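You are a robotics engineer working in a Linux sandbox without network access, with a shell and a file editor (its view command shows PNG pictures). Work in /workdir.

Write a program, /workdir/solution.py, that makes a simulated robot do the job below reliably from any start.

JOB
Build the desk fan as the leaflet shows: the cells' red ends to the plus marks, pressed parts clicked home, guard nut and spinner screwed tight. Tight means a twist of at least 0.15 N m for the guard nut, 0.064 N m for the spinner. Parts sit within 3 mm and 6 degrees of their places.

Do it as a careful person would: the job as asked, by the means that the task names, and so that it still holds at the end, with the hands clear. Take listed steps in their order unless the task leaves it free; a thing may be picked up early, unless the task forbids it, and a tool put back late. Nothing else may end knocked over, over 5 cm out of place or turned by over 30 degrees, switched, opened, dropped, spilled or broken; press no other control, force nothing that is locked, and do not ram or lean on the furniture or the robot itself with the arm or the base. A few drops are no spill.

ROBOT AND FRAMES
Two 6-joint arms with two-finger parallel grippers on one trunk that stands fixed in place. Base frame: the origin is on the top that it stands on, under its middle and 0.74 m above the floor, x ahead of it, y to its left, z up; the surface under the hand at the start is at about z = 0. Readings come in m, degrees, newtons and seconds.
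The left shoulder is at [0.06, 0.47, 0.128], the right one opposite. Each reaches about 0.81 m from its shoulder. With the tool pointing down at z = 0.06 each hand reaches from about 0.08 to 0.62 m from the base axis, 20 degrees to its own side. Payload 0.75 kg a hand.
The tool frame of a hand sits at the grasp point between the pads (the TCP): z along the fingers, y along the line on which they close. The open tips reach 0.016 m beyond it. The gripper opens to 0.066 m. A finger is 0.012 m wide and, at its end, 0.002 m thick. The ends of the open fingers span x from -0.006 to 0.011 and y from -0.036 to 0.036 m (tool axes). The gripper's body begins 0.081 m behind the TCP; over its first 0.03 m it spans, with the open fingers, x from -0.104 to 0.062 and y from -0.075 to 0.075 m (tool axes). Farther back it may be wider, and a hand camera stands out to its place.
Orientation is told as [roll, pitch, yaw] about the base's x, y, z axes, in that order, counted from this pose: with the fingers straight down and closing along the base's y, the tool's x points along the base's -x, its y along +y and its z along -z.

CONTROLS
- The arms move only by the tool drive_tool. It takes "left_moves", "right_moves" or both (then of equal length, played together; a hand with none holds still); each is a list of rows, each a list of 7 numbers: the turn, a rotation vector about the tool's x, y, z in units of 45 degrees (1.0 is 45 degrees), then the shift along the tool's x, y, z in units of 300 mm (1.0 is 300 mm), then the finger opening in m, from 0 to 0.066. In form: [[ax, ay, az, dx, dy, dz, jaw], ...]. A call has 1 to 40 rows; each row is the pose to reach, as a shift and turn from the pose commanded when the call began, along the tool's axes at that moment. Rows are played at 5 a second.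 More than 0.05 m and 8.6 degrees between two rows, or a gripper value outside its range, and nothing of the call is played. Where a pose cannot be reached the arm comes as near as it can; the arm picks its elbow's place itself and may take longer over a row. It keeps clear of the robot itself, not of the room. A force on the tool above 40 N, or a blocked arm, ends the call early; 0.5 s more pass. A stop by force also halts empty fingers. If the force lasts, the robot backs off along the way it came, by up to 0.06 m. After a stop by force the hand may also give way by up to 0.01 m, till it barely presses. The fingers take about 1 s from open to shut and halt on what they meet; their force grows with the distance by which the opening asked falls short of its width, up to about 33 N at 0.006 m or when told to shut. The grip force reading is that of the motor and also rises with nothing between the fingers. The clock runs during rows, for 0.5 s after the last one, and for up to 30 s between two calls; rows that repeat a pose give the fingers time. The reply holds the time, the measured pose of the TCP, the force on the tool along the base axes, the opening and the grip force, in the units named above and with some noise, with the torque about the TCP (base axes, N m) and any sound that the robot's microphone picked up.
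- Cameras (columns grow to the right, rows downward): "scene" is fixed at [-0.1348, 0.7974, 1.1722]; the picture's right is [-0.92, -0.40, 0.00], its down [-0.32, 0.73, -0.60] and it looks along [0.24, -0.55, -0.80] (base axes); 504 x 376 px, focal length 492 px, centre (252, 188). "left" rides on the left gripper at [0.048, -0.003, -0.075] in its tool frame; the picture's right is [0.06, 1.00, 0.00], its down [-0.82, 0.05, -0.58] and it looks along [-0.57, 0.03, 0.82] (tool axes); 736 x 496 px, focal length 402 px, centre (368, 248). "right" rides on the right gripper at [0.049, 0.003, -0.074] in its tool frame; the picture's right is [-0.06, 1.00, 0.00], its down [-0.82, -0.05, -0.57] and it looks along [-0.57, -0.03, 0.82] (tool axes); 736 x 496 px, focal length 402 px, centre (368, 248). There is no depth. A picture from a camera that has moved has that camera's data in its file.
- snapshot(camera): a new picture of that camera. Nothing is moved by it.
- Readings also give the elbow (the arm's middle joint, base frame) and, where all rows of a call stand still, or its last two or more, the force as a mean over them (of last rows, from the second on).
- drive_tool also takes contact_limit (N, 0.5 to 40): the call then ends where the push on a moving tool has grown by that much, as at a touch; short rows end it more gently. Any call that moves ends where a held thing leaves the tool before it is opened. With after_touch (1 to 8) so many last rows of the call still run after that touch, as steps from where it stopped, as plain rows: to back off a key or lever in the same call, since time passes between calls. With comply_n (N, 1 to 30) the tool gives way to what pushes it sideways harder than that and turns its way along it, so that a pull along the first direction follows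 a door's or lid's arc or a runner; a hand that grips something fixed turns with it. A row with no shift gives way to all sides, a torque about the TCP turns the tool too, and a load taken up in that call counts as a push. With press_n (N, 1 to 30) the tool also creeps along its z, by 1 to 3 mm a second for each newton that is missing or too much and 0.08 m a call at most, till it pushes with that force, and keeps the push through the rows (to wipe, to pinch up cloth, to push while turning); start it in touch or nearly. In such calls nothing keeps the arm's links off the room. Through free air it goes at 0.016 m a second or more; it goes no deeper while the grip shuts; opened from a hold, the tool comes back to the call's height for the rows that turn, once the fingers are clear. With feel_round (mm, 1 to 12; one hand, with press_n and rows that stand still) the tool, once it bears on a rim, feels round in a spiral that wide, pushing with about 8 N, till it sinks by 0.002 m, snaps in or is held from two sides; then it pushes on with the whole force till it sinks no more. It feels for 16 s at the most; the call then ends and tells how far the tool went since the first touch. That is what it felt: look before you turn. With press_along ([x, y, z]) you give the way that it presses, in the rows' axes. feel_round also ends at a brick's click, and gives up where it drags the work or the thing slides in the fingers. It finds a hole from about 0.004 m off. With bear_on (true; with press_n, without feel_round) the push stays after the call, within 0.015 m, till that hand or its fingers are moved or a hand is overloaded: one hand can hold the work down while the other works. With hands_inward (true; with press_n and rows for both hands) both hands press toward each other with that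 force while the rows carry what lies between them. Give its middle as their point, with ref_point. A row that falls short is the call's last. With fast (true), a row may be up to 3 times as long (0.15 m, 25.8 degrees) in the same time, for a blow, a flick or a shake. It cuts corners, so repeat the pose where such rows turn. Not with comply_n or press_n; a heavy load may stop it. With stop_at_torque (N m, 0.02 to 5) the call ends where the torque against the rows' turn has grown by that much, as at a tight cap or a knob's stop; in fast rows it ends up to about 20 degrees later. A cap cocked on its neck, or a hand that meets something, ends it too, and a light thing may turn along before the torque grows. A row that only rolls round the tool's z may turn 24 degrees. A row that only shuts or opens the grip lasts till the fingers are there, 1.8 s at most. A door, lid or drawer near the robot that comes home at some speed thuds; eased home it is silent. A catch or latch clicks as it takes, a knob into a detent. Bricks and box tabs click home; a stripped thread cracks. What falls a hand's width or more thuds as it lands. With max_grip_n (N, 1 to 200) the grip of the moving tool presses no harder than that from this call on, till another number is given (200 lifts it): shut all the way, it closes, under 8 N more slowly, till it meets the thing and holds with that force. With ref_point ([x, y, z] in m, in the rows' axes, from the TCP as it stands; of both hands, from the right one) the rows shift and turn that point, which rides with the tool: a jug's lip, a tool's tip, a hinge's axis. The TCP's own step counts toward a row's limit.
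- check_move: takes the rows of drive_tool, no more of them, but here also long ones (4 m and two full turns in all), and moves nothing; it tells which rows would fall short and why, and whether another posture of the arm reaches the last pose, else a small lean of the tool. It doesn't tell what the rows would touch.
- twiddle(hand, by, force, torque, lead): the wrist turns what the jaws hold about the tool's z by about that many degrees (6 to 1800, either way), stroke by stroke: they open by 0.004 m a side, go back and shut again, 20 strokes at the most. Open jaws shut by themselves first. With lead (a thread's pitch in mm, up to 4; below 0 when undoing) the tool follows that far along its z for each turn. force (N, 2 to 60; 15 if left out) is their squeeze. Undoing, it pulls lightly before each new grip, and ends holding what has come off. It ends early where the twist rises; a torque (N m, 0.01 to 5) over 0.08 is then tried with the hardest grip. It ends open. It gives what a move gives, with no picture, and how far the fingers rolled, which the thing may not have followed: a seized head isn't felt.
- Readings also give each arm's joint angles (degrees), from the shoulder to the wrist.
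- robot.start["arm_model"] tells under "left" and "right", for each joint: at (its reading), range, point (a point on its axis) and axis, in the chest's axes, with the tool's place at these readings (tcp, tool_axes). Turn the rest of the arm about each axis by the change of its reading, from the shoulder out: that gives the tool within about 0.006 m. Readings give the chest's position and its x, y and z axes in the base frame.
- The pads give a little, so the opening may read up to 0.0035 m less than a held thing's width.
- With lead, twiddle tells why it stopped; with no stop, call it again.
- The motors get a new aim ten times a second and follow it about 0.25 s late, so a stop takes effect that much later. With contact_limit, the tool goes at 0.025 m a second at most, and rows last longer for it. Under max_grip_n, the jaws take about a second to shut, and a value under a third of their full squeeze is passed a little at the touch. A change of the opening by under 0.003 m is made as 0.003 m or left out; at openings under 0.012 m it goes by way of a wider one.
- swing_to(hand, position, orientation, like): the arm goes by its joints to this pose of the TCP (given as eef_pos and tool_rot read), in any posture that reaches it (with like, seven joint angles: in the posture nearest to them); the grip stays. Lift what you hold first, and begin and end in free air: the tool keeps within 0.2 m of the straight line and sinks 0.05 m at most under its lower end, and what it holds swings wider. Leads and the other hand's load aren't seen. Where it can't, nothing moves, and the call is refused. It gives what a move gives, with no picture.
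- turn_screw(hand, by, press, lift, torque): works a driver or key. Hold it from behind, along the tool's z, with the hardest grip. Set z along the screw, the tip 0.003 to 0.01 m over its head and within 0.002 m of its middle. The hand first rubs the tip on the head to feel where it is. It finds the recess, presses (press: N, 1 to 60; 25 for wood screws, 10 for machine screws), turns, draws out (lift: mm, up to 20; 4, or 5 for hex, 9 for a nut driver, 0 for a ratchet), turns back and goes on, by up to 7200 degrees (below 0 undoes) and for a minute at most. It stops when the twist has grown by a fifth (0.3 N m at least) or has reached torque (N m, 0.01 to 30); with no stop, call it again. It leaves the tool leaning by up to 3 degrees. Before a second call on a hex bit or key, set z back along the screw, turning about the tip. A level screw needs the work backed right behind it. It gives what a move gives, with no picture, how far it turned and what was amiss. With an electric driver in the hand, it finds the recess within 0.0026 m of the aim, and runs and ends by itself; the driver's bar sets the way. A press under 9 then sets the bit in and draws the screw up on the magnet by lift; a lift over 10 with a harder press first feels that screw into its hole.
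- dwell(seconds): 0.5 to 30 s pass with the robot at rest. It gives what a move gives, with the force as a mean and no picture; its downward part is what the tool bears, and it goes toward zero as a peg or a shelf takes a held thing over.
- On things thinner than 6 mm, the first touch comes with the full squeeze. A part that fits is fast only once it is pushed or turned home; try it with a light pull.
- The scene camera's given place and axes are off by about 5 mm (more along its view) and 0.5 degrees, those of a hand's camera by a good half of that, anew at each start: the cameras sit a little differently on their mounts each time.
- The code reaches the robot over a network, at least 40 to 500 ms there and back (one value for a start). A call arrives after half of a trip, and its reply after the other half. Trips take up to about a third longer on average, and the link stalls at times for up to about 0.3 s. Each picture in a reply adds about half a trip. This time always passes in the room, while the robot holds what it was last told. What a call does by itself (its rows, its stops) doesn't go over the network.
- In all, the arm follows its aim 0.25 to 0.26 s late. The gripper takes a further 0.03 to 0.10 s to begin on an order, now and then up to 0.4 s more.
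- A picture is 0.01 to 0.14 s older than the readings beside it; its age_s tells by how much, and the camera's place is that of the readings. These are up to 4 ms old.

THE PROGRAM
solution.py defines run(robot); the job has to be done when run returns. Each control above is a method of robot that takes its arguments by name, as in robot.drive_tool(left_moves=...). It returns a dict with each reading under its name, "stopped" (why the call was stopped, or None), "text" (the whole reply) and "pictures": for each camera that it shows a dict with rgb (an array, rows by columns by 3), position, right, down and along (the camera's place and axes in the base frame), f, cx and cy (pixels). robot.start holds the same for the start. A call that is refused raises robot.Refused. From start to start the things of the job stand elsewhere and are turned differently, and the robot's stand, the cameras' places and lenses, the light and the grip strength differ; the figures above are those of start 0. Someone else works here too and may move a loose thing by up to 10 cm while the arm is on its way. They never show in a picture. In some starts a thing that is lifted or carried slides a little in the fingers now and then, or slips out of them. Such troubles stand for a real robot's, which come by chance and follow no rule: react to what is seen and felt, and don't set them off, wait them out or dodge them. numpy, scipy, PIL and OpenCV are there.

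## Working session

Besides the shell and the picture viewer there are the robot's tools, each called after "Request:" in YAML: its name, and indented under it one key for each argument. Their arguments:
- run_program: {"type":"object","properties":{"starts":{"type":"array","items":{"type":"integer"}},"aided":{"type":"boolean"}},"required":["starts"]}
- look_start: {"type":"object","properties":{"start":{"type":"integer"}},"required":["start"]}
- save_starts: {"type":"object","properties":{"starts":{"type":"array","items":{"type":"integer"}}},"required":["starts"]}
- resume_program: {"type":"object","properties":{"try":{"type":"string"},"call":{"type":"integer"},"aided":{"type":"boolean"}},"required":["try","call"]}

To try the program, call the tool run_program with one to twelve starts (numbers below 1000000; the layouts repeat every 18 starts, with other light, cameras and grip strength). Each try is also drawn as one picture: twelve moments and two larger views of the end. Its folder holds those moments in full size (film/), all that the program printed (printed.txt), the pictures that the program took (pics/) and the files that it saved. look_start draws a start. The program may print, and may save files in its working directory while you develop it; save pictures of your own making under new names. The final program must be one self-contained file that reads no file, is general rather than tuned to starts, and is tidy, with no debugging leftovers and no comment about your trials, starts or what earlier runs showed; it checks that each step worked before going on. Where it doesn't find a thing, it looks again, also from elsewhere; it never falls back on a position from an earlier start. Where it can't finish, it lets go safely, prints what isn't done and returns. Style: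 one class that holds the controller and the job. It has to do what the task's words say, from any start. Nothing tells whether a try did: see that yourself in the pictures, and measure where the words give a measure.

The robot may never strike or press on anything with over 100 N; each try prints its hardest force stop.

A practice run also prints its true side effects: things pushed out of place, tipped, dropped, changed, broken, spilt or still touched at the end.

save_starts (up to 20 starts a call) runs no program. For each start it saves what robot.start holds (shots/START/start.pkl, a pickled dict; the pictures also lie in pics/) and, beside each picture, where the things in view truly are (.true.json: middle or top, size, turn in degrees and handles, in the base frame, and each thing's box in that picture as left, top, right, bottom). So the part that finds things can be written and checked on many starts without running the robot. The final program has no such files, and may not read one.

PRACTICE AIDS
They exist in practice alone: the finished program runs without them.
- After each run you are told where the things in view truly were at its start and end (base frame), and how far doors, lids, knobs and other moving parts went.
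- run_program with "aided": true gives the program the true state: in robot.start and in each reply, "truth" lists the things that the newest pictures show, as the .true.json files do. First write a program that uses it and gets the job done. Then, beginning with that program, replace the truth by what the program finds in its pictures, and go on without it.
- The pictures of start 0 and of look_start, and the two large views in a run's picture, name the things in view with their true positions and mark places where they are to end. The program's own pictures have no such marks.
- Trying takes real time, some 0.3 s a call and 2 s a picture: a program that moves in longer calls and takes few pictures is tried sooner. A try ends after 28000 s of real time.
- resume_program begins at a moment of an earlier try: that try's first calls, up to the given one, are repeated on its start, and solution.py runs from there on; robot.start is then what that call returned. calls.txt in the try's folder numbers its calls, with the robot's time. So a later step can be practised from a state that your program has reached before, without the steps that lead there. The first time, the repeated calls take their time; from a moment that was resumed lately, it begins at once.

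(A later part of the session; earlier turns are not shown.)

```bash
cd /workdir; sed -n 261,480p src/70_job.py
```

```text
            twists = [0.0]
            while len(twists) < 9 or (twists[-1] > needed - 0.05 and self.read_joints(arm)[5] < JOINT_RANGE[1, 5]):
                twists.append(self.nudge(arm))
                if min(twists[-2:]) > needed:
                    return True
        return False

    def screw(self, part):
        """Turns a threaded part down, stroke by stroke, until it is tight on its seat."""
        arm = max(self.free_arms(part.pose[:3, 3]), key=lambda arm: slack(arm, self.screw_grip(arm, part)) - 5 * arm.parked)
        wide, friction = part.kind.grips[0].width + part.kind.opening - 1, None
        arm.jaw = wide
        self.travel(arm, raised(self.screw_grip(arm, part), 25))
        for _ in range(14):
            if self.watch_fan(self.look(arm), part).share > 0.6:
                part.rise = max((part.rise + part.pose[2, 3] - self.fitted("pod")[0].pose[2, 3]
                                 + self.fitted("pod")[0].seat[2, 3] - part.seat[2, 3]) / 2, 0)
            self.sink(arm, self.screw_grip(arm, part))
            self.set_jaw(arm, 0)
            self.push(arm, 3)
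            if abs(self.gap(arm) + 1.5 - part.kind.grips[0].width) > 3:
                self.set_jaw(arm, wide)
                self.verify(arm, part)
                raise Setback(f"the fingers have not got hold of the {part.name}")
            if friction is None:
                self.push(arm, 9)
                friction = min(np.median([self.nudge(arm) for _ in range(5)]), 0.15)
            tight = self.stroke(arm, part, friction)
            part.rise = max(part.rise - (self.read_joints(arm)[5] - STROKE[0]) / 360 * part.kind.thread[0], 0)
            self.push(arm, 0)
            self.set_jaw(arm, wide)
            self.glide(arm, raised(self.tool(arm), 5), free=False)
            if tight:
                break
            self.roll(arm, STROKE[0] - self.read_joints(arm)[5])
        else:
            raise Setback(f"the {part.name} does not come tight")
        part.rise = 0.0
        self.rise(arm, 40)
        self.verify(arm, part)

    def clicks_due(self):
        return sum(part.kind.clicks for part in self.fan) - self.clicks

    def press(self, part):
        """Sets the finger tips on a part and presses on it until nothing is left to click home."""
        def tool(arm, up=0):
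            top = raised(self.place_of(part), part.rise + part.kind.top[1] + up)
            facing = wrap(bearing(top[:3, 3] - SHOULDERS[arm.name]) - yaw_of(top))
            return top @ rot_z(180 * (abs(facing) > 90) if part.kind.period else facing) @ DOWN @ inverse(TIPS)

        arm = max(self.arms, key=lambda arm: min(slack(arm, tool(arm, 25)), 10) - arm.parked)
        arm.jaw = part.kind.top[0]
        self.travel(arm, tool(arm, 25))
        self.watch_fan(self.look(arm))
        self.sink(arm, tool(arm, 3))
        self.creep(arm, tool(arm, -0.5), free=False)
        for force in np.linspace(4, 31, 7):
            if self.clicks_due() > 0:
                self.push(arm, force, tool(arm))
        self.push(arm, 0)
        self.rise(arm, 30)

    def stances(self, clip):
        """The level poses, as seen from the clip's place, that have one finger tip over the clip and one under its ear."""
        place, guard = self.place_of(clip), self.fitted("back guard")[0]
        things = self.loose() + self.fixtures
        for arm, heading, flip in product(self.arms, range(0, 360, 5), (90, -90)):
            stance = shift(z=3) @ rot_z(heading) @ rot_y(90) @ rot_z(flip) @ shift(z=1.5) @ inverse(TIPS)
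            tools = [place @ stance @ shift(z=-back) for back in (0, 50)]
            reach = min(slack(arm, tool, LEVEL_RANGE) for tool in tools)
            if reach > 0:
                balls = hand_balls(PINCH_GAP)
                beside = (distances(guard.kind.blocks[:1], guard.pose, carry(tools[0], balls[:, :3]) * (1, 1, 0)) - balls[:, 3]).min()
                room = min(self.clearance(tool, PINCH_GAP, things) for tool in tools)
                yield min(reach, 10) + 4 * min(beside, 5) + min(room, 30), arm, stance

    def pinch(self, clip):
        """Squeezes a clip home between the fingers. A push from above would lever the pod out or tip the fan."""
        _, arm, stance = max(self.stances(clip), key=lambda option: option[0])

        def tool(back):
            return self.place_of(clip) @ stance @ shift(z=-back)

        arm.jaw = PINCH_GAP
        self.travel(arm, tool(50))
        for back in (20, 0):
            self.watch_fan(self.look(arm))
            self.glide(arm, tool(back))
            for _ in range(6):
                if norm(self.miss(arm, tool(back))) > 0.7:
                    self.trim(arm, tool(back), movers=(0, 3, 4))
        self.set_jaw(arm, 0)
        self.play(arm, [arm.aim] * 3)
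        self.set_jaw(arm, PINCH_GAP)
        self.glide(arm, tool(50), speed=20)
        clip.rise = 0.0

    def make_fast(self):
        """Presses the newest part home, and whatever may have come apart, until every click has been heard."""
        newest = self.fan[-1]
        axial = [p for p in self.fan[1:] if norm((p.seat - on_axis(0))[:2, 3]) < 1][-1:]
        for part in [newest] + [p for p in axial + self.fitted("clip") if p is not newest]:
            if self.clicks_due() > 0:
                (self.pinch if part.name == "clip" else self.press)(part)
        if self.clicks_due() > 0:
            self.verify(self.free_arms(newest.pose[:3, 3])[0], newest)
        self.clicks += self.clicks_due()

    # ------------------------------------------------------------ the steps

    def survey(self):
        """Finds the parts, the leaflet and what else is on the mat, and calibrates the arms on the way."""
        sweeps = [self.sweep(arm, DETOURS[self.sweeps % len(DETOURS)]) for arm in self.arms]
        views, self.sweeps = sweeps[0] + sweeps[1], self.sweeps + 1
        for view in sweeps[0][:2] + sweeps[1][:2]:
            self.sight_fingers(view)
        self.recalibrate(views)
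        for names in (["foot"], ["back guard", "front guard", "propeller"], ["pod", "yoke", "lid", "cell", "cap"],
                      ["nut", "spinner", "knob", "clip"]):
            self.take_stock(views, self.missing(names))
        if self.missing():
            raise Setback("not found: " + ", ".join(self.missing()))
        bare, covered = np.any([read_mat(view, self.parts) for view in views], axis=0)
        self.fixtures, leaflet = find_fixtures(covered & ~bare), find_leaflet(covered & ~bare)
        if leaflet:
            self.walls = [wedge(*leaflet), np.array([[-1, 0, 0, leaflet[0] + 185]])]

    def choose_site(self):
        """Where to build: in reach of both hands, with the guards' ears pointing ahead, and with little in the way."""
        options = []
        for x, y, yaw in product(range(220, 291, 10), range(-30, 41, 5), (180, 0)):
            site = shift(x, y) @ rot_z(yaw) @ inverse(on_axis(0))
            far = max(norm(shoulder[:2] - (x, y)) for shoulder in SHOULDERS.values())
            if far < 532:
                room = min([apart(imagined("foot", site), fixture) for fixture in self.fixtures] + [8])
                moves = sum(1 + p.kind.radius / 30 for p in self.parts if p.name != "foot" and self.hinders(p, site))
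                options.append((moves - 3 * room + norm(IDEAL_AXIS - (x, y)) / 25 + (yaw == 0), site))
        return min(options, key=lambda option: option[0])[1]

    def place_foot(self):
        """Clears the site, stands the foot on it, and calibrates both arms closely there."""
        foot = next(p for p in self.parts if p.name == "foot")
        if self.site is None:
            self.site = self.choose_site()
        for part in sorted(self.parts, key=lambda part: not self.holder(part)):
            if self.holder(part) or (part is not foot and self.hinders(part, self.site)):
                self.relocate(part)
        if not alike(foot, self.site, 8, 6):
            self.relocate(foot)
        if not alike(foot, self.site, 15, 10):
            raise Setback("the foot has not got to the site")
        for arm in sorted(self.arms, key=lambda arm: arm.parked):
            finds = [self.sight(view, foot, 40) for view in self.look_round(arm, foot.pose[:3, 3], 190)]
            if sum(found.good and alike(foot, found.pose, 8, 3) for found in finds) < 2:
                self.lose(foot, "is not on the site")
            self.note(foot, finds)
        self.recalibrate()
        foot.seat = np.eye(4)
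        self.fan.append(foot)

    def fetch(self, name, seat):
        """Brings a part of that kind to the seat. One that an earlier try has left askew or in the hand is gripped anew."""
        goal = self.fan[0].pose @ seat
        part = min((p for p in self.parts if p.name == name and all(p is not q for q in self.fan)),
                   key=lambda p: norm((p.pose - goal)[:2, 3]) * (not self.holder(p)))
        if part.seat is not None:
            if not self.holder(part) and self.seated(self.free_arms(goal[:3, 3])[0], part):
                self.fan.append(part)
                return
            self.relocate(part)
        arm = self.take(part, [goal])
        if arm is None:
            self.relocate(part)
            raise Setback(f"the {name} has to be gripped anew")
        self.approach(arm, seat)
        self.insert(arm)

    def install(self, name, index):
        if len(self.fitted(name)) <= index:
            self.fetch(name, KIT[name].seats[index])
        if KIT[name].thread:
            self.screw(self.fan[-1])
        self.make_fast()

    def recover(self):
        """Gets the hands clear after a setback, and finds what has been lost."""
        for arm in self.arms:
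            if not arm.parked and self.tool(arm)[2, 3] < 210:
                if not arm.part:
                    self.set_jaw(arm, self.gap(arm) + 6)
                self.rise(arm, 30)
        if self.last_seen is not None and self.missing():
            self.search()

    def persist(self, label, method, *arguments):
        self.tried = []
        for attempt in range(8):
            try:
                if attempt:
                    self.recover()
                getattr(self, method)(*arguments)
                return True
            except (Setback, self.robot.Refused) as trouble:
                print(f"Trouble with {label}: {trouble}.")
        return False

    def build(self):
        while self.steps and self.persist(*self.steps[0]):
            self.steps.pop(0)
        for arm in self.arms:
            for _ in range(3):
                with suppress(Setback, self.robot.Refused):
                    if arm.part:
                        self.relocate(arm.part)
                    self.park(arm)
        print("Not done: " + ", ".join(step[0] for step in self.steps) + "." if self.steps else "The fan is built.")
```

```bash
cd /workdir; cat src/30_parts.py
```

```text
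# ---------------------------------------------------------------- the kit
# Each part's frame has its origin under its middle and z up, as it stands on the mat and in the fan.

def rounded(half_x, half_y, corner, z):
    return [(sx * (half_x - corner + corner * np.cos(a)), sy * (half_y - corner + corner * np.sin(a)), z)
            for sx in (1, -1) for sy in (1, -1) for a in np.linspace(0, np.pi / 2, 6)]


def trimmed(piece, keep):
    """The piece with only those edge samples for which keep(x, y, z) holds."""
    piece.edges = piece.edges[keep(*piece.edges[:, :3].T)]
    return piece


def post(*steps, colour=PALE, base=0.0):
    """Round steps of (radius, top), one upon the other."""
    profile = [(0, base)]
    for radius, top in steps:
        profile += [(radius, profile[-1][1]), (radius, top)]
    return lathe(profile + [(0, profile[-1][1])], colour)


def ring(inner, outer, z0, z1, colour=PALE):
    return lathe([(inner, z0 + 1), (inner, z0), (outer, z0), (outer, z1), (inner, z1), (inner, z0 + 1)], colour)


def puck(radius, height, chamfer, colour):
    return lathe([(0, 0), (radius, 0), (radius, height - chamfer), (radius - chamfer, height), (0, height)], colour)


def foot_shape():
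    top = 19.6
    plate = solid(rounded(62.0, 68.0, 10.3, 2.2) + rounded(62.0, 68.0, 10.3, top), hides=False)
    walls = [box(*b, 2, top, seen=False) for b in
             ((-62, -37.8, -58, 58), (37.8, 62, -58, 58), (-52, 52, -68, -57.3), (-52, 52, -2.6, 68))]
    marks = [outline(rectangle(x0, x1, y - half, y + half, 8.7))
             for y in (-43.4, -16.4) for x0, x1, half in ((2.6, 21.3, 6.9), (-18.0, -6.9, 1.1))]
    socket = shape(box(-16.2, 16.2, -12.2, 12.2, top, 33.5, hides=False), opening(-11.2, 11.2, -7.2, 7.2, 32.0, 90, 50),
                   repeated(shape(box(11.2, 16.2, -12.2, 12.2, top, 33, seen=False),
                                  box(-16.2, 16.2, 7.2, 12.2, top, 33, seen=False)), 2))
    return shape(plate, *walls, opening(-37.8, 37.8, -57.3, -2.6, top), *marks, placed(socket, shift(0, 33.0)),
                 placed(post((2.8, 28.7), base=top, colour=ANY), shift(48.0, 54.0)))


def cell_shape():
    def barrel(x0, x1, colour):
        angles = np.linspace(0, 2 * np.pi, 28, endpoint=False)
        return solid([(x, 9.0 * np.cos(a), 9.0 + 9.0 * np.sin(a)) for x in (x0, x1) for a in angles], colour)

    def terminal(x, radius):
        corners = [(radius * np.cos(a), radius * np.sin(a), 0) for a in np.linspace(0, 2 * np.pi, 28, endpoint=False)]
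        return placed(outline(corners), shift(x, 0, 9) @ rot_y(90 * np.sign(x)))
    band = 23.1
    red = barrel(band, 31.0, RED)
    red.edges[red.edges[:, 0] < band + 1e-3, 13] = ANY
    return shape(trimmed(barrel(-31.9, band, BLUE), lambda x, y, z: x < band - 1e-3), red,
                 terminal(-32.3, 6.3), terminal(31.2, 5.1))


def lid_shape():
    return box(-39.7, 39.7, -29.3, 29.3, 4.6, 18.0)


def yoke_shape():
    low, high, fork = 14.8, 21.3, 45.7
    prongs = [trimmed(box(26.9, 34.9, *sorted((4.2 * s, 10.9 * s)), fork, 58.6), lambda x, y, z: z > fork + 1e-3)
              for s in (1, -1)]
    arm = trimmed(box(26.9, 34.9, -10.9, 10.9, high, fork),
                  lambda x, y, z: ((z < fork - 1e-3) | (np.abs(y) < 4)) & ((z > high + 1e-3) | (x < 28)))
    bar = trimmed(box(-34.9, 34.9, -10.9, 10.9, low, high), lambda x, y, z: (z < high - 1e-3) | (np.abs(x) < 26))
    return shape(box(-11.2, 11.2, -6.7, 6.7, 0, low), bar, repeated(shape(arm, *prongs), 2))


def pod_shape():
    return shape(lathe([(0, 0), (22.3, 0), (25.9, 8.5), (25.9, 43.5), (24.9, 44.4), (0, 44.4)]),
                 repeated(box(25, 36.9, -4.0, 4.0, 19.4, 28.5), 2), box(-11.0, 11.0, -14.0, 14.0, 44.4, 46.3),
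                 post((10.8, 58.3), base=46.3), post((2.5, 87.4), base=58.3, colour=ANY))


def back_guard_shape():
    ear = shape(trimmed(box(65, 84.7, -8.9, 8.9, 27.0, 31.7), lambda x, y, z: x > 66),
                placed(post((3.5, 35.2), (2.5, 43.7), base=31.7), shift(76.9)))
    return shape(ring(62.7, 66.0, 15.6, 31.7), lathe([(15, 0), (26.7, 0), (26.7, 2.7), (15, 2.7)]),
                 opening(-11.2, 11.2, -14.2, 14.2, 2.7), repeated(ear, 2))


def front_guard_shape():
    return shape(ring(62.9, 66.1, 0, 12.0), post((18.9, 35.3), (4.7, 40.6), base=23.9),
                 repeated(placed(ring(3.7, 8.6, 0, 4.0), shift(77.0)), 2))


def propeller_hub():
    return lathe([(2.5, 19), (2.5, 0), (14.0, 0), (14.0, 19.7), (2.5, 19.7), (2.5, 19)], TEAL)


def propeller_shape():
    corners = np.array([(10.3, 10.1, 1.1), (29.2, 39.0, 0.9), (20.9, 50.4, 3.8), (9.0, 55.1, 6.3), (-4.0, 55.7, 8.4),
                        (-16.8, 53.2, 10.1), (-28.0, 46.8, 11.1), (-34.6, 34.6, 12.0), (-29.1, 34.5, 11.8),
                        (-20.0, 29.1, 11.9), (-13.5, 21.8, 11.8), (-6.9, 11.8, 11.9)])
    blade = [line(a, b, *(unit(np.cross(b - a, UP)) / 50 + s * UP for s in (1, -1)), TEAL)
             for a, b in zip(corners, corners[1:])]
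    return shape(propeller_hub(), repeated(shape(*blade, solid(corners - 1.5 * UP, seen=False)), 3))


def knob_shape():
    return puck(11.0, 13.7, 1.2, DARK)


def nut_shape():
    return lathe([(11.2, 1), (11.2, 0), (19.1, 0), (19.1, 10.5), (12.3, 10.5), (11.2, 9.3), (11.2, 1)])


def spinner_shape():
    return puck(11.1, 16.0, 1.3, PALE)


def clip_shape():
    return puck(7.5, 14.0, 1.2, ORANGE)


def cap_shape():
    return puck(18.9, 9.9, 1.3, TEAL)


def block(half_x, half_y, top, corner=0.0, at=(0, 0)):
    """A bound of something, for keeping clear of it: an upright prism with round corners."""
    return [*at, half_x, half_y, corner, top]


def disc(radius, top, at=(0, 0)):
    return block(radius, radius, top, radius, at)


def distances(blocks, t, points):
    """How far each point is from the nearest of the blocks, which stand at the pose t."""
    local = carry(inverse(t), points)[:, None]
    beyond = np.abs(local[..., :2] - blocks[:, :2]) - blocks[:, 2:4] + blocks[:, 4:5]
    flat = np.linalg.norm(np.maximum(beyond, 0), axis=2) + np.minimum(beyond.max(2), 0) - blocks[:, 4]
    beyond = np.stack([flat, local[..., 2] - blocks[:, 5]], -1)
    return (np.linalg.norm(np.maximum(beyond, 0), axis=2) + np.minimum(beyond.max(2), 0)).min(1)


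def rim_points(blocks, step=12.0):
    """Points round the outline of the blocks, at their base."""
    points = []
    for x, y, half_x, half_y, corner, _ in blocks:
        angles = np.linspace(0, 2 * np.pi, 4 * int(np.ceil(max(half_x, half_y) * 1.6 / step)), endpoint=False)
        outward = np.c_[np.cos(angles), np.sin(angles)]
        square = np.clip(outward * 1.42, -1, 1) * (half_x - corner, half_y - corner)
        points.append(np.c_[(x, y) + square + corner * outward, 0 * angles])
    return np.vstack(points)


def grips(width, z, yaws=(0, 180), at=(0, 0), cost=0.0):
    """Ways to hold a part: how wide it is there, and where the middle of the finger tips lies."""
    return [SimpleNamespace(width=width, tips=shift(*at, z) @ rot_z(yaw) @ DOWN, cost=cost) for yaw in yaws]


def kind(piece, colour, blocks, period, holds, seats=(), entry=0.0, top=None, parent="foot", probes=(),
         clicks=False, thread=None, stall=5.0, opening=12.0):
    """What is known of a kind of part.

    period: the turn after which it looks the same (0 if round); seats: its poses in the foot's frame;
    entry: how far over its seat it first meets the fan; stall: how far over it a light push may leave it;
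    top: the gap and the height of fingers that press on it; probes: telling places and their colours;
    thread: its pitch and the twist in N m that it is tightened to; opening: how far the fingers open to leave it."""
    blocks = np.array(blocks, float)
    radius = (np.hypot(*(np.abs(blocks[:, :2]) + blocks[:, 2:4] - blocks[:, 4:5]).T) + blocks[:, 4]).max()
    return SimpleNamespace(shape=piece, built=piece, colour=colour, blocks=blocks, period=period, grips=holds,
                           seats=seats, entry=entry, top=top, parent=parent, probes=probes, clicks=clicks, thread=thread,
                           stall=stall, opening=opening, turns=range(0, 360, period or 20), count=max(len(seats), 1),
                           height=blocks[:, 5].max(), radius=radius, core=blocks[0, 2:4].min(), rim=rim_points(blocks))


def on_axis(z, x=0.0):
    return shift(x, 33, z)


DOWN = np.diag([-1.0, 1.0, -1.0, 1.0])
TIPS = shift(3, 0, 17)
ALL_ROUND = range(0, 360, 20)
CRADLE = 4.0
KIT = {
    "foot": kind(foot_shape(), PALE, [block(62, 68, 20, 10), block(17, 13, 34, at=(0, 33)), disc(4, 30, (48, 54))], 360,
                 grips(24.4, 23, at=(0, 33))),
    "cell": kind(cell_shape(), BLUE, [block(33, 9.2, 18)], 360, grips(18.2, 7),
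                 [shift(0, -43.5, 11), shift(0, -16.5, 11)], 9, (7, 17.2), clicks=True, stall=2.8, opening=5,
                 probes=[((27.5, 0, 16), RED), ((-24, 0, 16), BLUE)]),
    "lid": kind(lid_shape(), PALE, [block(40, 29.5, 19)], 180, grips(59, 10),
                [shift(0, -30, 15)], 7, (20, 18), clicks=True, probes=[((0, 0, 18), PALE)]),
    "knob": kind(knob_shape(), DARK, [disc(11, 14)], 0, grips(22, 6, ALL_ROUND),
                 [shift(48, 54, 22)], 10, (4, 13.7), clicks=True, probes=[((0, 4, 14), DARK)]),
    "yoke": kind(yoke_shape(), PALE, [block(35, 11, 59)], 180, grips(21.6, 15),
                 [on_axis(21)], 16, (4, 21.3), clicks=True, stall=7),
    "pod": kind(pod_shape(), PALE, [disc(26, 45), block(37, 4, 27), disc(11, 88)], 180,
                grips(52, 28) + grips(52, 28, (30, 150, 210, 330), cost=4),
                [on_axis(47.8)], 15, (38, 44.4), "yoke", clicks=True, stall=7),
    "back guard": kind(back_guard_shape(), PALE, [disc(66, 32), block(85, 9, 45)], 180,
                       grips(3.2, 20, at=(0, 64.4)) + grips(3.2, 20, at=(0, -64.4)),
                       [on_axis(91.3)], 15, (38, 2.7), "pod", stall=3.5, probes=[((0, 0, 1), MAT)]),
    "nut": kind(nut_shape(), PALE, [disc(19, 11)], 0, grips(38, 3, ALL_ROUND),
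                [on_axis(94.3)], 14, (28, 10.5), "pod", thread=(1.25, 0.17), stall=10, opening=10),
    "propeller": kind(propeller_shape(), TEAL, [disc(16, 20), disc(57, 13)], 120, grips(28, 12.5, range(52, 360, 60)),
                      [on_axis(108.3)], 28, (16, 19.7), "pod", stall=3.5),
    "spinner": kind(spinner_shape(), PALE, [disc(11, 16)], 0, grips(22, 6, ALL_ROUND),
                    [on_axis(127.9)], 9, (4, 16), "pod", thread=(0.84, 0.09), stall=7, opening=10,
                    probes=[((0, 0, 16), PALE)]),
    "front guard": kind(front_guard_shape(), PALE, [disc(66, 30), disc(19, 42), block(86, 9, 5)], 180,
                        grips(37.8, 30) + grips(37.8, 30, (20, 160, 200, 340), cost=2),
                        [on_axis(123.0)], 14, (20, 35.3), "back guard", stall=2.5, probes=[((0, 10, 35), PALE)]),
    "clip": kind(clip_shape(), ORANGE, [disc(7.5, 14)], 0, grips(15, 6, ALL_ROUND),
                 [on_axis(127.2, 77), on_axis(127.2, -77)], 9, None, "back guard", clicks=True, stall=5.5),
    "cap": kind(cap_shape(), TEAL, [disc(19, 10)], 0, grips(38, 2.5, ALL_ROUND),
                [on_axis(158.8)], 7, (10, 9.9), "front guard", clicks=True, probes=[((0, 0, 10), TEAL)]),
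}
for kind_name, kind_of_part in KIT.items():
    kind_of_part.name = kind_name
# Once on its shaft the propeller may turn, so only its hub is looked for, and its blades may hide anything.
KIT["propeller"].built = shape(propeller_hub(), tubes=[(0, 0, 14, 56, 1, 12)])
```

```bash
cd /workdir; cat dev/devkit.py; cat dev/summ.sh; cat dev/t40.py; cat dev/t48.py; cat dev/nv.py; cat dev/off.py
```

```text
# ---- dev only
import pickle, time, sys, os, traceback
np.set_printoptions(suppress=True, linewidth=200, precision=1)
cv2.setNumThreads(1)
TRUE = {'weighted foot':'foot','long cell':'cell','battery lid':'lid','speed knob':'knob','yoke':'yoke','motor pod':'pod','back guard':'back guard','guard nut':'nut','three-blade propeller':'propeller','spinner':'spinner','front guard':'front guard','rim clip':'clip','centre cap':'cap'}
OUT = open('dev.txt', 'a')
def tp(t): return shift(t['centre'][0]*1000, t['centre'][1]*1000, 0) @ rot_z(t['yaw'])
class Spy:
    def __init__(s, robot): s._r = robot; s.start = robot.start; s.Refused = robot.Refused; s.n = 0; s.shot = None; s.log = []
    def __getattr__(s, name):
        def f(**kw):
            s.n += 1
            try: r = getattr(s._r, name)(**kw)
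            except s.Refused as e: print('   #%d %s REFUSED %s' % (s.n, name, str(e)[:200]), file=OUT, flush=True); raise
            if name == 'snapshot': s.shot = r
            else: s.log.append((s.n, name, kw, {k: v for k, v in r.items() if k not in ('pictures', 'truth', 'text')}))
            extra = {k: v for k, v in r.items() if v and not (k.startswith(('left_', 'right_', 'chest', 'stopped in')) or 'joints allow' in k or k in ('text', 'clock', 'pictures', 'truth', 'stops so far'))}
            if extra and name != 'snapshot' or 'heard' in extra: print('   #%d %s %s' % (s.n, name, str(extra)[:260]), file=OUT, flush=True)
            return r
        return f
class Dev(FanBuilder):
    met = 0
    def __init__(s, robot, resume=None):
        s.shots = 0; s.tag = ''; s.t0 = time.time(); s.detail = False
        if resume: s.robot = Spy(robot); s.restore('/workdir/runs/%s.pkl' % resume); s.call('dwell', seconds=0.5); s.robot.n = s.calls + 1
        else: super().__init__(Spy(robot))
    def look(s, arm):
        v = super().look(arm); s.shots += 1; v.name = '%03d_%s_%s' % (s.shots, arm.name[0], s.tag); v.truth = s.robot.shot.get('truth')
        p = s.robot.shot['pictures'][arm.name]; v.raw = p['rgb']
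        pickle.dump(dict(pic=p, arm={k: x for k, x in vars(arm).items() if k != 'part'}, held=arm.part and arm.part.name, joints=v.joints, gap=v.gap, truth=v.truth, n=s.robot.n,
                         parts=[(q.name, 'fitted' if any(q is f for f in s.fan) else 'loose', q.pose, q.seat, q.rise) for q in s.parts], fan=[q.name for q in s.fan], tools={a.name: s.tool(a) for a in s.arms}), open(v.name + '.pkl', 'wb'))
        return v
    def say(s, *a): print('[%d t%.0f r%.0f p%d]' % (s.robot.n, s.reply['clock'], time.time() - s.t0, s.shots), *[round(float(x), 2) if isinstance(x, float) else x for x in a], file=OUT, flush=True)
    def checkpoint(s, name):
        s.calls = s.robot.n; kinds = [p.kind for p in s.parts]
        for p in s.parts: p.kind = None
        pickle.dump({k: v for k, v in vars(s).items() if k not in ('robot', 'reply', 't0')}, open('cp_%s.pkl' % name, 'wb'))
        for p, k in zip(s.parts, kinds): p.kind = k
        s.say('=====', name)
    def restore(s, path):
        vars(s).update(pickle.load(open(path, 'rb')))
        for p in s.parts: p.kind = KIT[p.name]
        for a in s.arms: a.balance = getattr(a, 'balance', np.ones(3))
    def persist(s, label, method, *a):
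        s.tag = ''.join(map(str, a)).replace(' ', '') or method; s.checkpoint(s.tag); ok = super().persist(label, method, *a); s.truths(); return ok
    def recover(s): s.say('RECOVER after', s.why); return super().recover()
    def true_pose(s, part):
        c = [t for t in (s.robot.shot or {}).get('truth') or [] if TRUE.get(t['name']) == part.name]
        return min(c, key=lambda t: norm((tp(t) - part.pose)[:2, 3])) if c else None
    def truths(s):
        T = (s.robot.shot or {}).get('truth') or []; f = [t for t in T if t['name'] == 'weighted foot']
        if f and s.fan:
            F = inverse(tp(f[0])); s.say('  truth foot', f[0]['centre'][:2], f[0]['yaw'], [(TRUE[t['name']], *carry(F, 1000 * np.array(t['centre'])).round().astype(int).tolist(), round(wrap(t['yaw'] - f[0]['yaw']))) for t in T if TRUE.get(t['name']) in [p.name for p in s.fan[-2:]] and t is not f[0] and norm(carry(F, 1000 * np.array(t['centre']))[:2]) < 100])
    def survey(s):
        super().survey(); s.say('walls', [int(w[0, 3]) for w in s.walls], 'fixtures', [np.r_[f.pose[:2, 3], 2 * f.kind.blocks[0, 2:4]].astype(int).tolist() for f in s.fixtures])
    def choose_site(s):
        t = super().choose_site(); s.say('site', (t @ on_axis(0))[:2, 3], yaw_of(t), [p.name for p in s.parts if p.name != 'foot' and s.hinders(p, t)]); return t
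    def recalibrate(s, views=()):
        super().recalibrate(views)
        if not views: s.say('calib', *[a.offsets for a in s.arms], max(x.misfit for x in s.sightings))
    def take_stock(s, views, names):
        n = len(s.parts); super().take_stock(views, names)
        if s.site is not None: s.say('stock', names, [(p.name, p.pose[:3, 3].round()) for p in s.parts[n:]])
    def choose(s, part, goals):
        p = super().choose(part, goals)
        s.say('choose', part.name, part.pose[:3, 3], *(['NONE'] if p is None else [p.arm.name, 'lean %.0f gap %.0f score %.1f' % (180 - tilt_of(p.grasp), p.gap, p.score), 'q', solve(p.arm.name, part.pose @ p.grasp).round()]), *['met', s.met] * bool(s.met)); s.met = 0; return p
    def sight(s, view, thing, reach=0):
        f = super().sight(view, thing, reach)
        if s.site is not None and hasattr(thing, 'name'): s.say('  sight', thing.name, '%.2f %.2f %d' % (f.share, f.outline, f.count), '' if f.good else 'BAD', twist_of(inverse(thing.pose) @ f.pose)[[0, 1, 5]])
        return f
    def measure_grip(s, view, again=True):
        g = view.arm.grip; f = super().measure_grip(view, again)
        s.say('  held %.2f %d' % (f.share, f.count), twist_of(inverse(TIPS) @ view.arm.grip @ inverse(g) @ TIPS), 'gap', view.gap); return f
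    def sight_fan(s, view, doubtful=None):
        global fit
        old = s.fan[0].pose; keep = fit; got = []
        def spy(*a, **k): got.append(keep(*a, **k)); return got[-1]
        fit = spy
        try: r = super().sight_fan(view, doubtful)
        finally: fit = keep
        names = [p.name for p in s.fan] + ['?']
        s.say('  fan', '' if r else 'NOMATCH', ' '.join('%s %.2f/%d' % (n[:5], f.share, f.count) for n, f in zip(names, got[0]) if f.count > 15), twist_of(inverse(old) @ s.fan[0].pose)[[0, 1, 2, 5]],
              *(['miss', doubtful.name, twist_of(inverse(raised(s.place_of(doubtful), doubtful.rise)) @ doubtful.pose), 'rise', float(doubtful.rise)] if doubtful is not None else []))
        return r
    def offs(s, arm):
        if arm.part and arm.part.seat is not None:
            return (s.tool(arm) @ arm.grip - s.place_of(arm.part))[:3, 3]
    def sink(s, arm, goal, **k):
        n = s.robot.n; super().sink(arm, goal, **k)
        if s.robot.n - n > 9: s.say('  sink', s.robot.n - n, (s.tool(arm) - goal)[:3, 3])
    def creep(s, arm, goal, free=True):
        r = super().creep(arm, goal, free)
        if not free and s.offs(arm) is not None: s.trail = getattr(s, 'trail', []) + ['%.1f(%.1f)' % (s.offs(arm)[2], norm(s.offs(arm)[:2]))]
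        return r
    def push(s, arm, force, over=None):
        r = super().push(arm, force, over)
        if over is not None:
            s.say('  push', arm.name[0], force, (s.tool(arm) - over)[:3, 3], 'F', np.round(s.reply[arm.name + '_ft_force']), ' '.join(getattr(s, 'trail', []))); s.trail = []
        return r
    def twist(s, arm):
        m = super().twist(arm); key = s.robot.n
        if getattr(s, 'twisted', None) != key: s.twisted = key; s.twists = getattr(s, 'twists', []) + ['%.0f:%.2f' % (s.read_joints(arm)[5], m)]
        return m
    def stroke(s, arm, part, friction):
        z = s.tool(arm)[:3, 3]; r = super().stroke(arm, part, friction); s.say('  stroke', r, float(friction), ' '.join(s.twists), s.tool(arm)[:3, 3] - z); s.twists = []; return r
    def press(s, part): s.say('press', part.name, s.clicks_due()); super().press(part); s.say('pressed', s.clicks_due())
    def pinch(s, part): s.say('pinch', s.clicks_due()); s.detail = True; super().pinch(part); s.detail = False; s.say('pinched', s.clicks_due())
    def trim(s, arm, goal, movers=(0, 4), free=True):
        m = s.miss(arm, goal); super().trim(arm, goal, movers, free)
        if s.detail: s.say('  trim', m, s.miss(arm, goal), 'q', s.joints(arm).round(), 'sag', arm.sag)
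        if not free: s.trail = getattr(s, 'trail', []) + ['t(%.1f)' % norm(s.miss(arm, goal)[:2])]
    def set_jaw(s, arm, width):
        t = s.tool(arm); super().set_jaw(arm, width)
        if s.detail: s.say('  jaw', float(s.gap(arm)), 'moved', (s.tool(arm) - t)[:3, 3], 'F', np.round(s.reply[arm.name + '_ft_force']), s.reply[arm.name + '_finger_force'])
    def meets_itself(s, arm, tool):
        r = super().meets_itself(arm, tool)
        if r: s.met = getattr(s, 'met', 0) + 1
        return r
_init = Setback.__init__
def _note(e, *a): _init(e, *a); Dev.why = a[0]; print('   SETBACK', a[0], file=OUT, flush=True)
Setback.__init__ = _note; Dev.why = ''
def run(robot):
    s = Dev(robot, RESUME)
    try: s.build()
    except Exception: traceback.print_exc(file=OUT); OUT.flush(); raise
    finally: s.say('END', s.steps[:1], 'cpu', time.process_time()); pickle.dump(s.robot.log, open('log.pkl', 'wb'))
#!/bin/bash
# summ.sh RUN : short account of each start of a run
cd /workdir/runs
for d in $1*; do echo "== $d"; grep -E "SETBACK|Traceback|Error|END|REFUSED|pop|thud|crack|site |stopped|stock" $d/dev.txt | cut -c1-${2:-150} | head -${3:-25}; done
from nv import *
log=pickle.load(open(f'/workdir/runs/{sys.argv[1]}/log.pkl','rb')); h=sys.argv[2]; a,b=int(sys.argv[3]),int(sys.argv[4])
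prev=None
for n,name,kw,r in log:
    if a<=n<=b and name=='drive_tool':
        t=toolpose(r,h); q=solve(h,t); rows=np.array(kw[h+'_moves']); 
        print(n,len(rows),'tip',(t@TIPS)[:3,3],'dq',None if prev is None else q-prev,'F',r[h+'_ft_force']); prev=q
from off import *
log=pickle.load(open('/workdir/runs/028_start239/log.pkl','rb'))
last=None
for n,name,kw,r in log:
    if 137<=n<=172:
        rows=np.array(kw.get('left_moves',[[0]*7]))
        if 'left_eef_pos' in r: t=toolpose(r,'left')
        end=None
        if last is not None and 'left_moves' in kw:
            e=last@from_twist(np.r_[rows[-1,3:6]*300,rows[-1,:3]*45]); end=(e[:3,3].round(1),solve('left',e).round(1))
        print(n,name,len(rows),'jaw',rows[-1,6].round(3),'now',t[:3,3].round(1),solve('left',t).round(1),'~cmd',end,[str(v)[:60] for k,v in r.items() if 'short' in k or 'as far' in k])
        last=t
from pfit import *
TRUE = {'weighted foot':'foot','long cell':'cell','battery lid':'lid','speed knob':'knob','yoke':'yoke','motor pod':'pod','back guard':'back guard','guard nut':'nut','three-blade propeller':'propeller','spinner':'spinner','front guard':'front guard','rim clip':'clip','centre cap':'cap'}
def nload(f, arms=None):
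    d=pickle.load(open(f,'rb')); v=make_view(d['pic']); v.d=d; v.raw=d['pic']['rgb']; v.name=os.path.basename(f)[:-4]
    v.arm=arms[d['arm']['name']] if arms else SimpleNamespace(**d['arm']); v.joints=d['joints']; v.gap=d['gap']; return reorient(v)
def reorient(v):
    a=v.arm; v.tool,v.read=forward(a.name,v.joints+a.offsets[:6]),camera_of(a,v.joints); v.pose=v.read.copy(); v.mask=finger_mask(v,v.tool,v.gap); v.sigmas=2*SIGHT_SIGMAS
    return v
def files(run,pat='*'): return sorted(glob.glob(f'/workdir/runs/{run}*/[0-9][0-9][0-9]_{pat}.pkl'))
def nearest(v,name):
    return min([p for p in v.d['parts'] if p[0]==name],key=lambda p:norm(project(v,p[2][:3,3])-(368,170)))[2]
_bal={}
def bload(f, arms=None):
    """with white balance from the run's first picture of that hand"""
    v=nload(f,arms); key=(os.path.dirname(f),v.arm.name)
    if key not in _bal:
        if 'balance' in v.d['arm']: _bal[key]=v.d['arm']['balance']
        else: w=nload(sorted(glob.glob(key[0]+'/[0-9][0-9][0-9]_%s_*.pkl'%v.arm.name[0]))[0]); _bal[key]=white_balance(w,w.tool,w.gap)
    v.image=make_view(v.d['pic'],_bal[key]).image; return v
def L(run,n,arms=None): return bload(glob.glob(f'/workdir/runs/{run}/{n:03d}_*.pkl')[0],arms)
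class U(pickle.Unpickler):
    def find_class(s,m,n):
        try: return super().find_class(m,n)
        except Exception: return SimpleNamespace
def cp(run,name): return U(open(f'/workdir/runs/{run}/cp_{name}.pkl','rb')).load()
from nv import *
for _f in sorted(glob.glob('/workdir/src/[67]*.py')): pass
exec(compile(open('/workdir/src/60_builder.py').read()+open('/workdir/src/70_job.py').read(),'job','exec'))
def offline(run,name):
    s=object.__new__(FanBuilder); vars(s).update(cp(run,name)); s.tried=[]
    for p in s.parts: p.kind=KIT[p.name]
    return s
```

```bash
cd /workdir; dev/summ.sh 029_start260 200 60; grep -n "" runs/029_start260/dev.txt | sed -n '/===== cell1/,+70p' | cut -c1-200
```

```text
== 029_start260
[28 t58 r225 p12] site [250.   5.] 180.0 ['cell']
   SETBACK the cell cannot reach its place as it is held
   SETBACK the cell has tipped in the fingers
   SETBACK the cell has tipped in the fingers
   #254 drive_tool {'stopped': 'stopped in row 3 (left hand): the force on the tool passed its limit at 40 N (the readings are from after the stop); the commanded pose is now the measured one'}
   #263 drive_tool {'stopped': 'stopped in row 2 (left hand): the force on the tool passed its limit at 40 N (the readings are from after the stop); the commanded pose is now the measured one'}
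   SETBACK the left hand does not get to its place
   #268 drive_tool {'stopped': 'stopped in row 31 (left hand): the force on the tool passed its limit at 51 N (the readings are from after the stop); the commanded pose is now the measured one'}
   SETBACK the left arm was held up on its way
   #272 drive_tool {'stopped': 'stopped in row 17 (left hand): the force on the tool passed its limit at 44 N (the readings are from after the stop); the commanded pose is now the measured one'}
   SETBACK the left arm was held up on its way
   #276 drive_tool {'stopped': 'stopped in row 17 (left hand): the force on the tool passed its limit at 48 N (the readings are from after the stop); the commanded pose is now the measured one'}
   SETBACK the left arm was held up on its way
   #280 drive_tool {'stopped': 'stopped in row 17 (left hand): the force on the tool passed its limit at 48 N (the readings are from after the stop); the commanded pose is now the measured one'}
   SETBACK the left arm was held up on its way
   #284 drive_tool {'stopped': 'stopped in row 17 (left hand): the force on the tool passed its limit at 47 N (the readings are from after the stop); the commanded pose is now the measured one'}
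   SETBACK the left arm was held up on its way
   #287 drive_tool {'stopped': 'stopped in row 18 (left hand): the force on the tool passed its limit at 47 N (the readings are from after the stop); the commanded pose is now the measured one'}
   SETBACK the left arm was held up on its way
   #290 drive_tool {'stopped': 'stopped in row 18 (left hand): the force on the tool passed its limit at 49 N (the readings are from after the stop); the commanded pose is now the measured one'}
   SETBACK the left arm was held up on its way
   #293 drive_tool {'stopped': 'stopped in row 18 (left hand): the force on the tool passed its limit at 51 N (the readings are from after the stop); the commanded pose is now the measured one'}
   SETBACK the left arm was held up on its way
[295 t557 r738 p62] END [('fitting the second cell', 'install', 'cell', 1)] cpu 69.93
49:[157 t305 r459 p41] ===== cell1
50:[158 t305 r459 p41] choose cell [ 93.  351.5   0. ] left lean 20 gap 38 score 6.9 q [-71. -12. 149.  -2.  62.  -4.]
51:[161 t314 r466 p42]   sight cell 1.00 1.00 196  [0.6 0.4 0.3]
52:[163 t316 r469 p43]   sight cell 0.99 0.99 198  [-0.2 -0.  -0.1]
53:[171 t326 r480 p44]   held 0.94 155 [ -1.7   0.    3.1   0.2 -27.    0.3] gap 16.4
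54:[173 t334 r488 p45]   fan  foot 1.00/254 [ 0.7 -1.2  0.6 -0.1]
55:[175 t337 r493 p46]   held 0.79 160 [-2.3  0.1  6.4 -0.3 -6.7 -1.7] gap 16.4
56:[175 t337 r493 p46]   fan  foot 0.98/350 cell 0.95/83 [ 0.   0.4 -0.5 -0. ]
57:[179 t342 r500 p47]   held 0.79 159 [-0.1 -0.1  0.3 -0.4  0.2 -0.7] gap 16.4
58:[179 t342 r500 p47]   fan  foot 0.96/350 cell 0.94/93 [ 0.3 -0.   0.2 -0.1]
59:   SETBACK the cell has tipped in the fingers
60:[179 t342 r500 p47] RECOVER after the cell has tipped in the fingers
61:[182 t352 r511 p48]   held 0.99 160 [ -0.4  -0.  -10.2   1.3  24.8   1.1] gap 16.4
62:[193 t368 r529 p49]   sight cell 0.99 0.99 196  [ 0.4 -0.1 -0.8]
63:[195 t373 r533 p49] choose cell [ 92.6 353.1   0. ] left lean 20 gap 38 score 6.0 q [-71. -12. 150.  -2.  62.  -4.]
64:[197 t377 r536 p50]   sight cell 1.00 1.00 196  [-0.  -0.1 -0. ]
65:[199 t379 r539 p51]   sight cell 0.99 0.99 198  [ 0.5 -0.1  0.1]
66:[206 t388 r547 p52]   held 0.94 156 [ -2.   -0.    2.4   0.1 -27.2  -0. ] gap 16.4
67:[208 t396 r558 p53]   fan  foot 0.99/250 [-0.5 -0.2  0.1  0.1]
68:[210 t399 r564 p54]   held 0.72 199 [  0.   -0.1  -0.1  -0.1 -12.7  -0.4] gap 16.4
69:[210 t399 r564 p54]   fan  foot 0.98/350 cell 0.95/83 [ 0.2  0.  -0.2 -0. ]
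70:[213 t403 r570 p55]   held 0.71 199 [-0.  0. -0.  0. -0. -0.] gap 16.4
71:[213 t403 r570 p55]   fan  foot 0.97/350 cell 0.93/84 [ 0.3 -0.1  0.2 -0.1]
72:   SETBACK the cell has tipped in the fingers
73:[213 t403 r570 p55] RECOVER after the cell has tipped in the fingers
74:[216 t413 r582 p56]   held 1.00 154 [ 0.4  0.1 -3.6  0.7 44.3  0.9] gap 16.4
75:[228 t432 r603 p57]   sight cell 1.00 1.00 162  [-2.4  0.2  4.8]
76:[231 t437 r606 p57] choose cell [ 93.7 352.7   0. ] left lean 30 gap 38 score 3.5 q [-68.  -3. 144.  -4.  68.  -5.]
77:[233 t441 r609 p58]   sight cell 0.99 0.99 196  [ 0.2 -0.  -0.1]
78:[235 t443 r612 p59]   sight cell 0.99 0.99 202  [-0.2  0.1 -0. ]
79:[242 t452 r621 p60]   held 0.72 199 [ -1.1   0.1   1.3   0.4 -27.3  -0.5] gap 16.4
80:[244 t460 r629 p61]   fan  foot 0.99/157 [-0.   0.   0.1  0. ]
81:[246 t462 r634 p62]   held 0.73 195 [ -0.9  -0.1   0.6  -0.5 -10.7  -0.6] gap 16.4
82:[246 t462 r634 p62]   fan  foot 0.96/350 cell 0.95/66 [ 0.2  0.1  0.1 -0. ]
83:   #254 drive_tool {'stopped': 'stopped in row 3 (left hand): the force on the tool passed its limit at 40 N (the readings are from after the stop); the commanded pose is now the measured one'}
84:   #263 drive_tool {'stopped': 'stopped in row 2 (left hand): the force on the tool passed its limit at 40 N (the readings are from after the stop); the commanded pose is now the measured one'}
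85:   SETBACK the left hand does not get to its place
86:[266 t490 r667 p62] RECOVER after the left hand does not get to its place
87:   #268 drive_tool {'stopped': 'stopped in row 31 (left hand): the force on the tool passed its limit at 51 N (the readings are from after the stop); the commanded pose is now the measured one'}
88:   SETBACK the left arm was held up on its way
89:[270 t501 r680 p62] RECOVER after the left arm was held up on its way
90:   #272 drive_tool {'stopped': 'stopped in row 17 (left hand): the force on the tool passed its limit at 44 N (the readings are from after the stop); the commanded pose is now the measured one'}
91:   SETBACK the left arm was held up on its way
92:[274 t510 r687 p62] RECOVER after the left arm was held up on its way
93:   #276 drive_tool {'stopped': 'stopped in row 17 (left hand): the force on the tool passed its limit at 48 N (the readings are from after the stop); the commanded pose is now the measured one'}
94:   SETBACK the left arm was held up on its way
95:[278 t518 r697 p62] RECOVER after the left arm was held up on its way
96:   #280 drive_tool {'stopped': 'stopped in row 17 (left hand): the force on the tool passed its limit at 48 N (the readings are from after the stop); the commanded pose is now the measured one'}
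97:   SETBACK the left arm was held up on its way
98:[282 t527 r704 p62] RECOVER after the left arm was held up on its way
99:   #284 drive_tool {'stopped': 'stopped in row 17 (left hand): the force on the tool passed its limit at 47 N (the readings are from after the stop); the commanded pose is now the measured one'}
100:   SETBACK the left arm was held up on its way
101:[286 t535 r714 p62]   truth foot [0.252, 0.034] 179.0 [('cell', 1, -43, 20, 0), ('cell', 1, -16, 46, 0)]
102:   #287 drive_tool {'stopped': 'stopped in row 18 (left hand): the force on the tool passed its limit at 47 N (the readings are from after the stop); the commanded pose is now the measured one'}
103:   SETBACK the left arm was held up on its way
104:   #290 drive_tool {'stopped': 'stopped in row 18 (left hand): the force on the tool passed its limit at 49 N (the readings are from after the stop); the commanded pose is now the measured one'}
105:   SETBACK the left arm was held up on its way
106:   #293 drive_tool {'stopped': 'stopped in row 18 (left hand): the force on the tool passed its limit at 51 N (the readings are from after the stop); the commanded pose is now the measured one'}
107:   SETBACK the left arm was held up on its way
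108:[295 t557 r738 p62] END [('fitting the second cell', 'install', 'cell', 1)] cpu 69.93
```

```bash
cd /workdir/dev; cat t34.py; export OMP_NUM_THREADS=1; python t34.py 029_start260 3 44 46 48 52 54 60 && echo ok
```

```text
from nv import *
# t34.py run cols n...: held part as believed at the NEXT look
run=sys.argv[1]
def L(run,n): return nload(glob.glob(f'/workdir/runs/{run}*/{n:03d}_*.pkl')[0])
ims=[];names=[]
for n in map(int,sys.argv[3:]):
    v=L(run,n); bs=[]
    if v.d['held']:
        w=L(run,n+1); g=w.arm.grip if w.d['held'] and w.arm.name==v.arm.name else v.arm.grip
        bs=[body(KIT[v.d['held']].shape,v.tool@g)]
    ims.append(draw(v,bs,scale=0.9,crop=(150,0,590,400))); names.append(v.name)
cv2.imwrite('/workdir/dev/m1.png',mont(ims,int(sys.argv[2]),1,names))
ok
```

View /workdir/dev/m1.png

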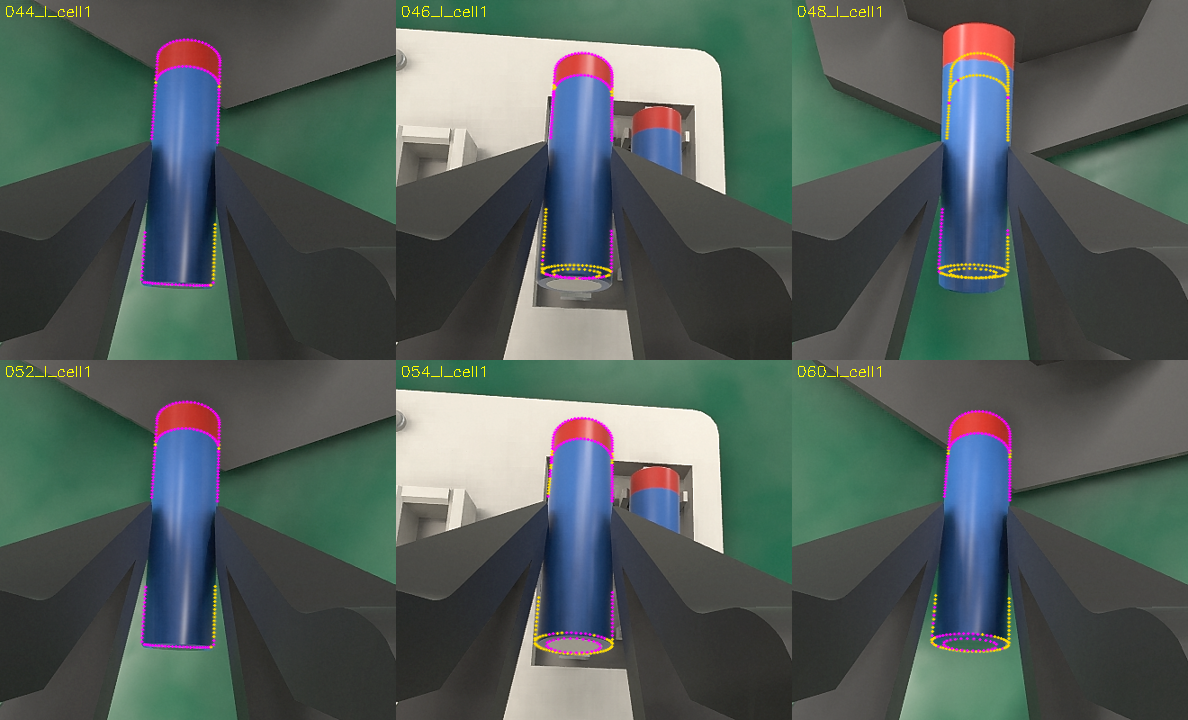

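```bash
cd /workdir/runs; for d in 02[4689]_*; do awk -v d=$d '/choose/ && !/lean 0 / && !/NONE/ {c=$0; want=1; next} /choose/ {want=0} want && /held/ {sub(/^\[[^]]*\] /,"",c); sub(/^\[[^]]*\] /,"",$0); print d, substr(c,1,70), "|", $0; want=0}' $d/dev.txt; done | cut -c1-190
```

```text
024_start219 choose cell [ 15.2 120.1   0. ] left lean 10 gap 38 score 10.7 q [-92. |   held 0.87 213 [ 0.8  0.1  1.1 -0.   0.3  0.1] gap 16.4
024_start223 choose clip [ 249.8 -429.3    0. ] right lean 10 gap 35 score 11.5 q [ |   held 0.90 67 [ 0.6 -0.   0.3  0.   0.6  0. ] gap 13.7
024_start224 choose cell [ 93.1 350.    0. ] left lean 20 gap 38 score 4.3 q [-71.  |   held 0.97 152 [ -2.4  -0.    3.6   0.1 -23.9  -0.2] gap 16.5
024_start224 choose cap [101.2  13.7   0. ] right lean 20 gap 50 score 5.3 q [84. 5 |   held 0.87 181 [-0.9 -0.1  1.2 -0.   0.2 -0. ] gap 36.6
028_start226 choose pod [ 624.4 -209.8    0. ] right lean 20 gap 66 score 7.9 q [26 |   held 0.80 500 [-0.1  0.3  2.6 -0.3  0.6  0. ] gap 50.8
028_start229 choose foot [406.   23.8   0. ] left lean 10 gap 44 score 11.0 q [-47. |   held 0.90 500 [ 0.3 -0.   0.9 -0.  -0.4  0. ] gap 24.1
028_start231 choose yoke [ 44.  -99.4   0. ] left lean 10 gap 42 score 10.7 q [-88. |   held 0.81 294 [-0.5  0.   0.9 -0.6  0.2 -0.4] gap 20.7
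028_start231 choose clip [ 163.4 -378.5    0. ] right lean 10 gap 35 score 11.0 q [ |   held 0.94 65 [ 0.2  0.  -0.3 -0.1  0.4 -0. ] gap 13.9
028_start232 choose foot [440.2   0.7   0. ] right lean 20 gap 44 score 8.5 q [ 44. |   held 0.92 434 [ 0.3  0.   1.1 -0.1 -0.3 -0. ] gap 24.2
028_start239 choose cell [219.9 499.    0. ] left lean 20 gap 38 score 8.7 q [ 29.  |    SETBACK the left arm was held up on its way
028_start239 choose cell [220.  498.6   0. ] left lean 30 gap 38 score 6.3 q [ 35.  |   held 0.99 159 [ 0.   0.  -0.3  0.  -1.   0.2] gap 16.4
028_start239 choose nut [ 605.8 -236.     0. ] right lean 10 gap 58 score 10.5 q [  |   held 0.71 280 [-0.8 -0.1  0.6  0.  -0.2 -0. ] gap 36.6
029_start252 choose clip [ 322.6 -106.7    0. ] right lean 10 gap 35 score 10.9 q [ |   held 0.83 64 [-0.   0.   0.   0.1  0.   0. ] gap 13.6
029_start252 choose clip [465.5   8.5   0. ] left lean 20 gap 35 score 8.2 q [-50.  |   held 0.92 63 [-0.1  0.   0.8 -0.   0.   0. ] gap 13.6
029_start258 choose cell [97.4 59.6  0. ] left lean 20 gap 38 score 3.9 q [-89.  11 |   held 0.98 156 [ 0.7 -0.  -2.  -0.  -0.1  0. ] gap 16.3
029_start258 choose clip [ 283.3 -320.6    0. ] right lean 10 gap 35 score 11.5 q [ |   held 0.97 67 [ 1.1 -0.1 -1.1  0.   0.1  0. ] gap 14.1
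029_start258 choose clip [ 280.5 -320.5    0. ] right lean 10 gap 35 score 11.5 q [ |   held 0.91 68 [ 0.5 -0.  -1.   0.2  0.   0. ] gap 14.1
029_start260 choose cell [ 93.  351.5   0. ] left lean 20 gap 38 score 6.9 q [-71.  |   held 0.94 155 [ -1.7   0.    3.1   0.2 -27.    0.3] gap 16.4
029_start260 choose cell [ 92.6 353.1   0. ] left lean 20 gap 38 score 6.0 q [-71.  |   held 0.94 156 [ -2.   -0.    2.4   0.1 -27.2  -0. ] gap 16.4
029_start260 choose cell [ 93.7 352.7   0. ] left lean 30 gap 38 score 3.5 q [-68.  |   held 0.72 199 [ -1.1   0.1   1.3   0.4 -27.3  -0.5] gap 16.4
029_start261 choose clip [495.7 -52.8   0. ] right lean 10 gap 35 score 8.4 q [44.  |   held 0.85 65 [-0.3  0.1  0.6 -0.1 -0.   0. ] gap 13.4
029_start263 choose foot [384.2  11.3   0. ] left lean 10 gap 44 score 9.0 q [-50.  |   held 0.82 436 [ 0.6  0.2  0.2 -0.2 -0.2  0.1] gap 24.2
029_start264 choose foot [402.9  13.4   0. ] left lean 10 gap 44 score 8.3 q [-48.  |    SETBACK the left arm was held up on its way
029_start269 choose nut [ 568.9 -183.9    0. ] right lean 10 gap 58 score 8.9 q [ 2 |   held 0.65 271 [-0.9 -0.1  3.2  0.   0.   0. ] gap 36.5
```

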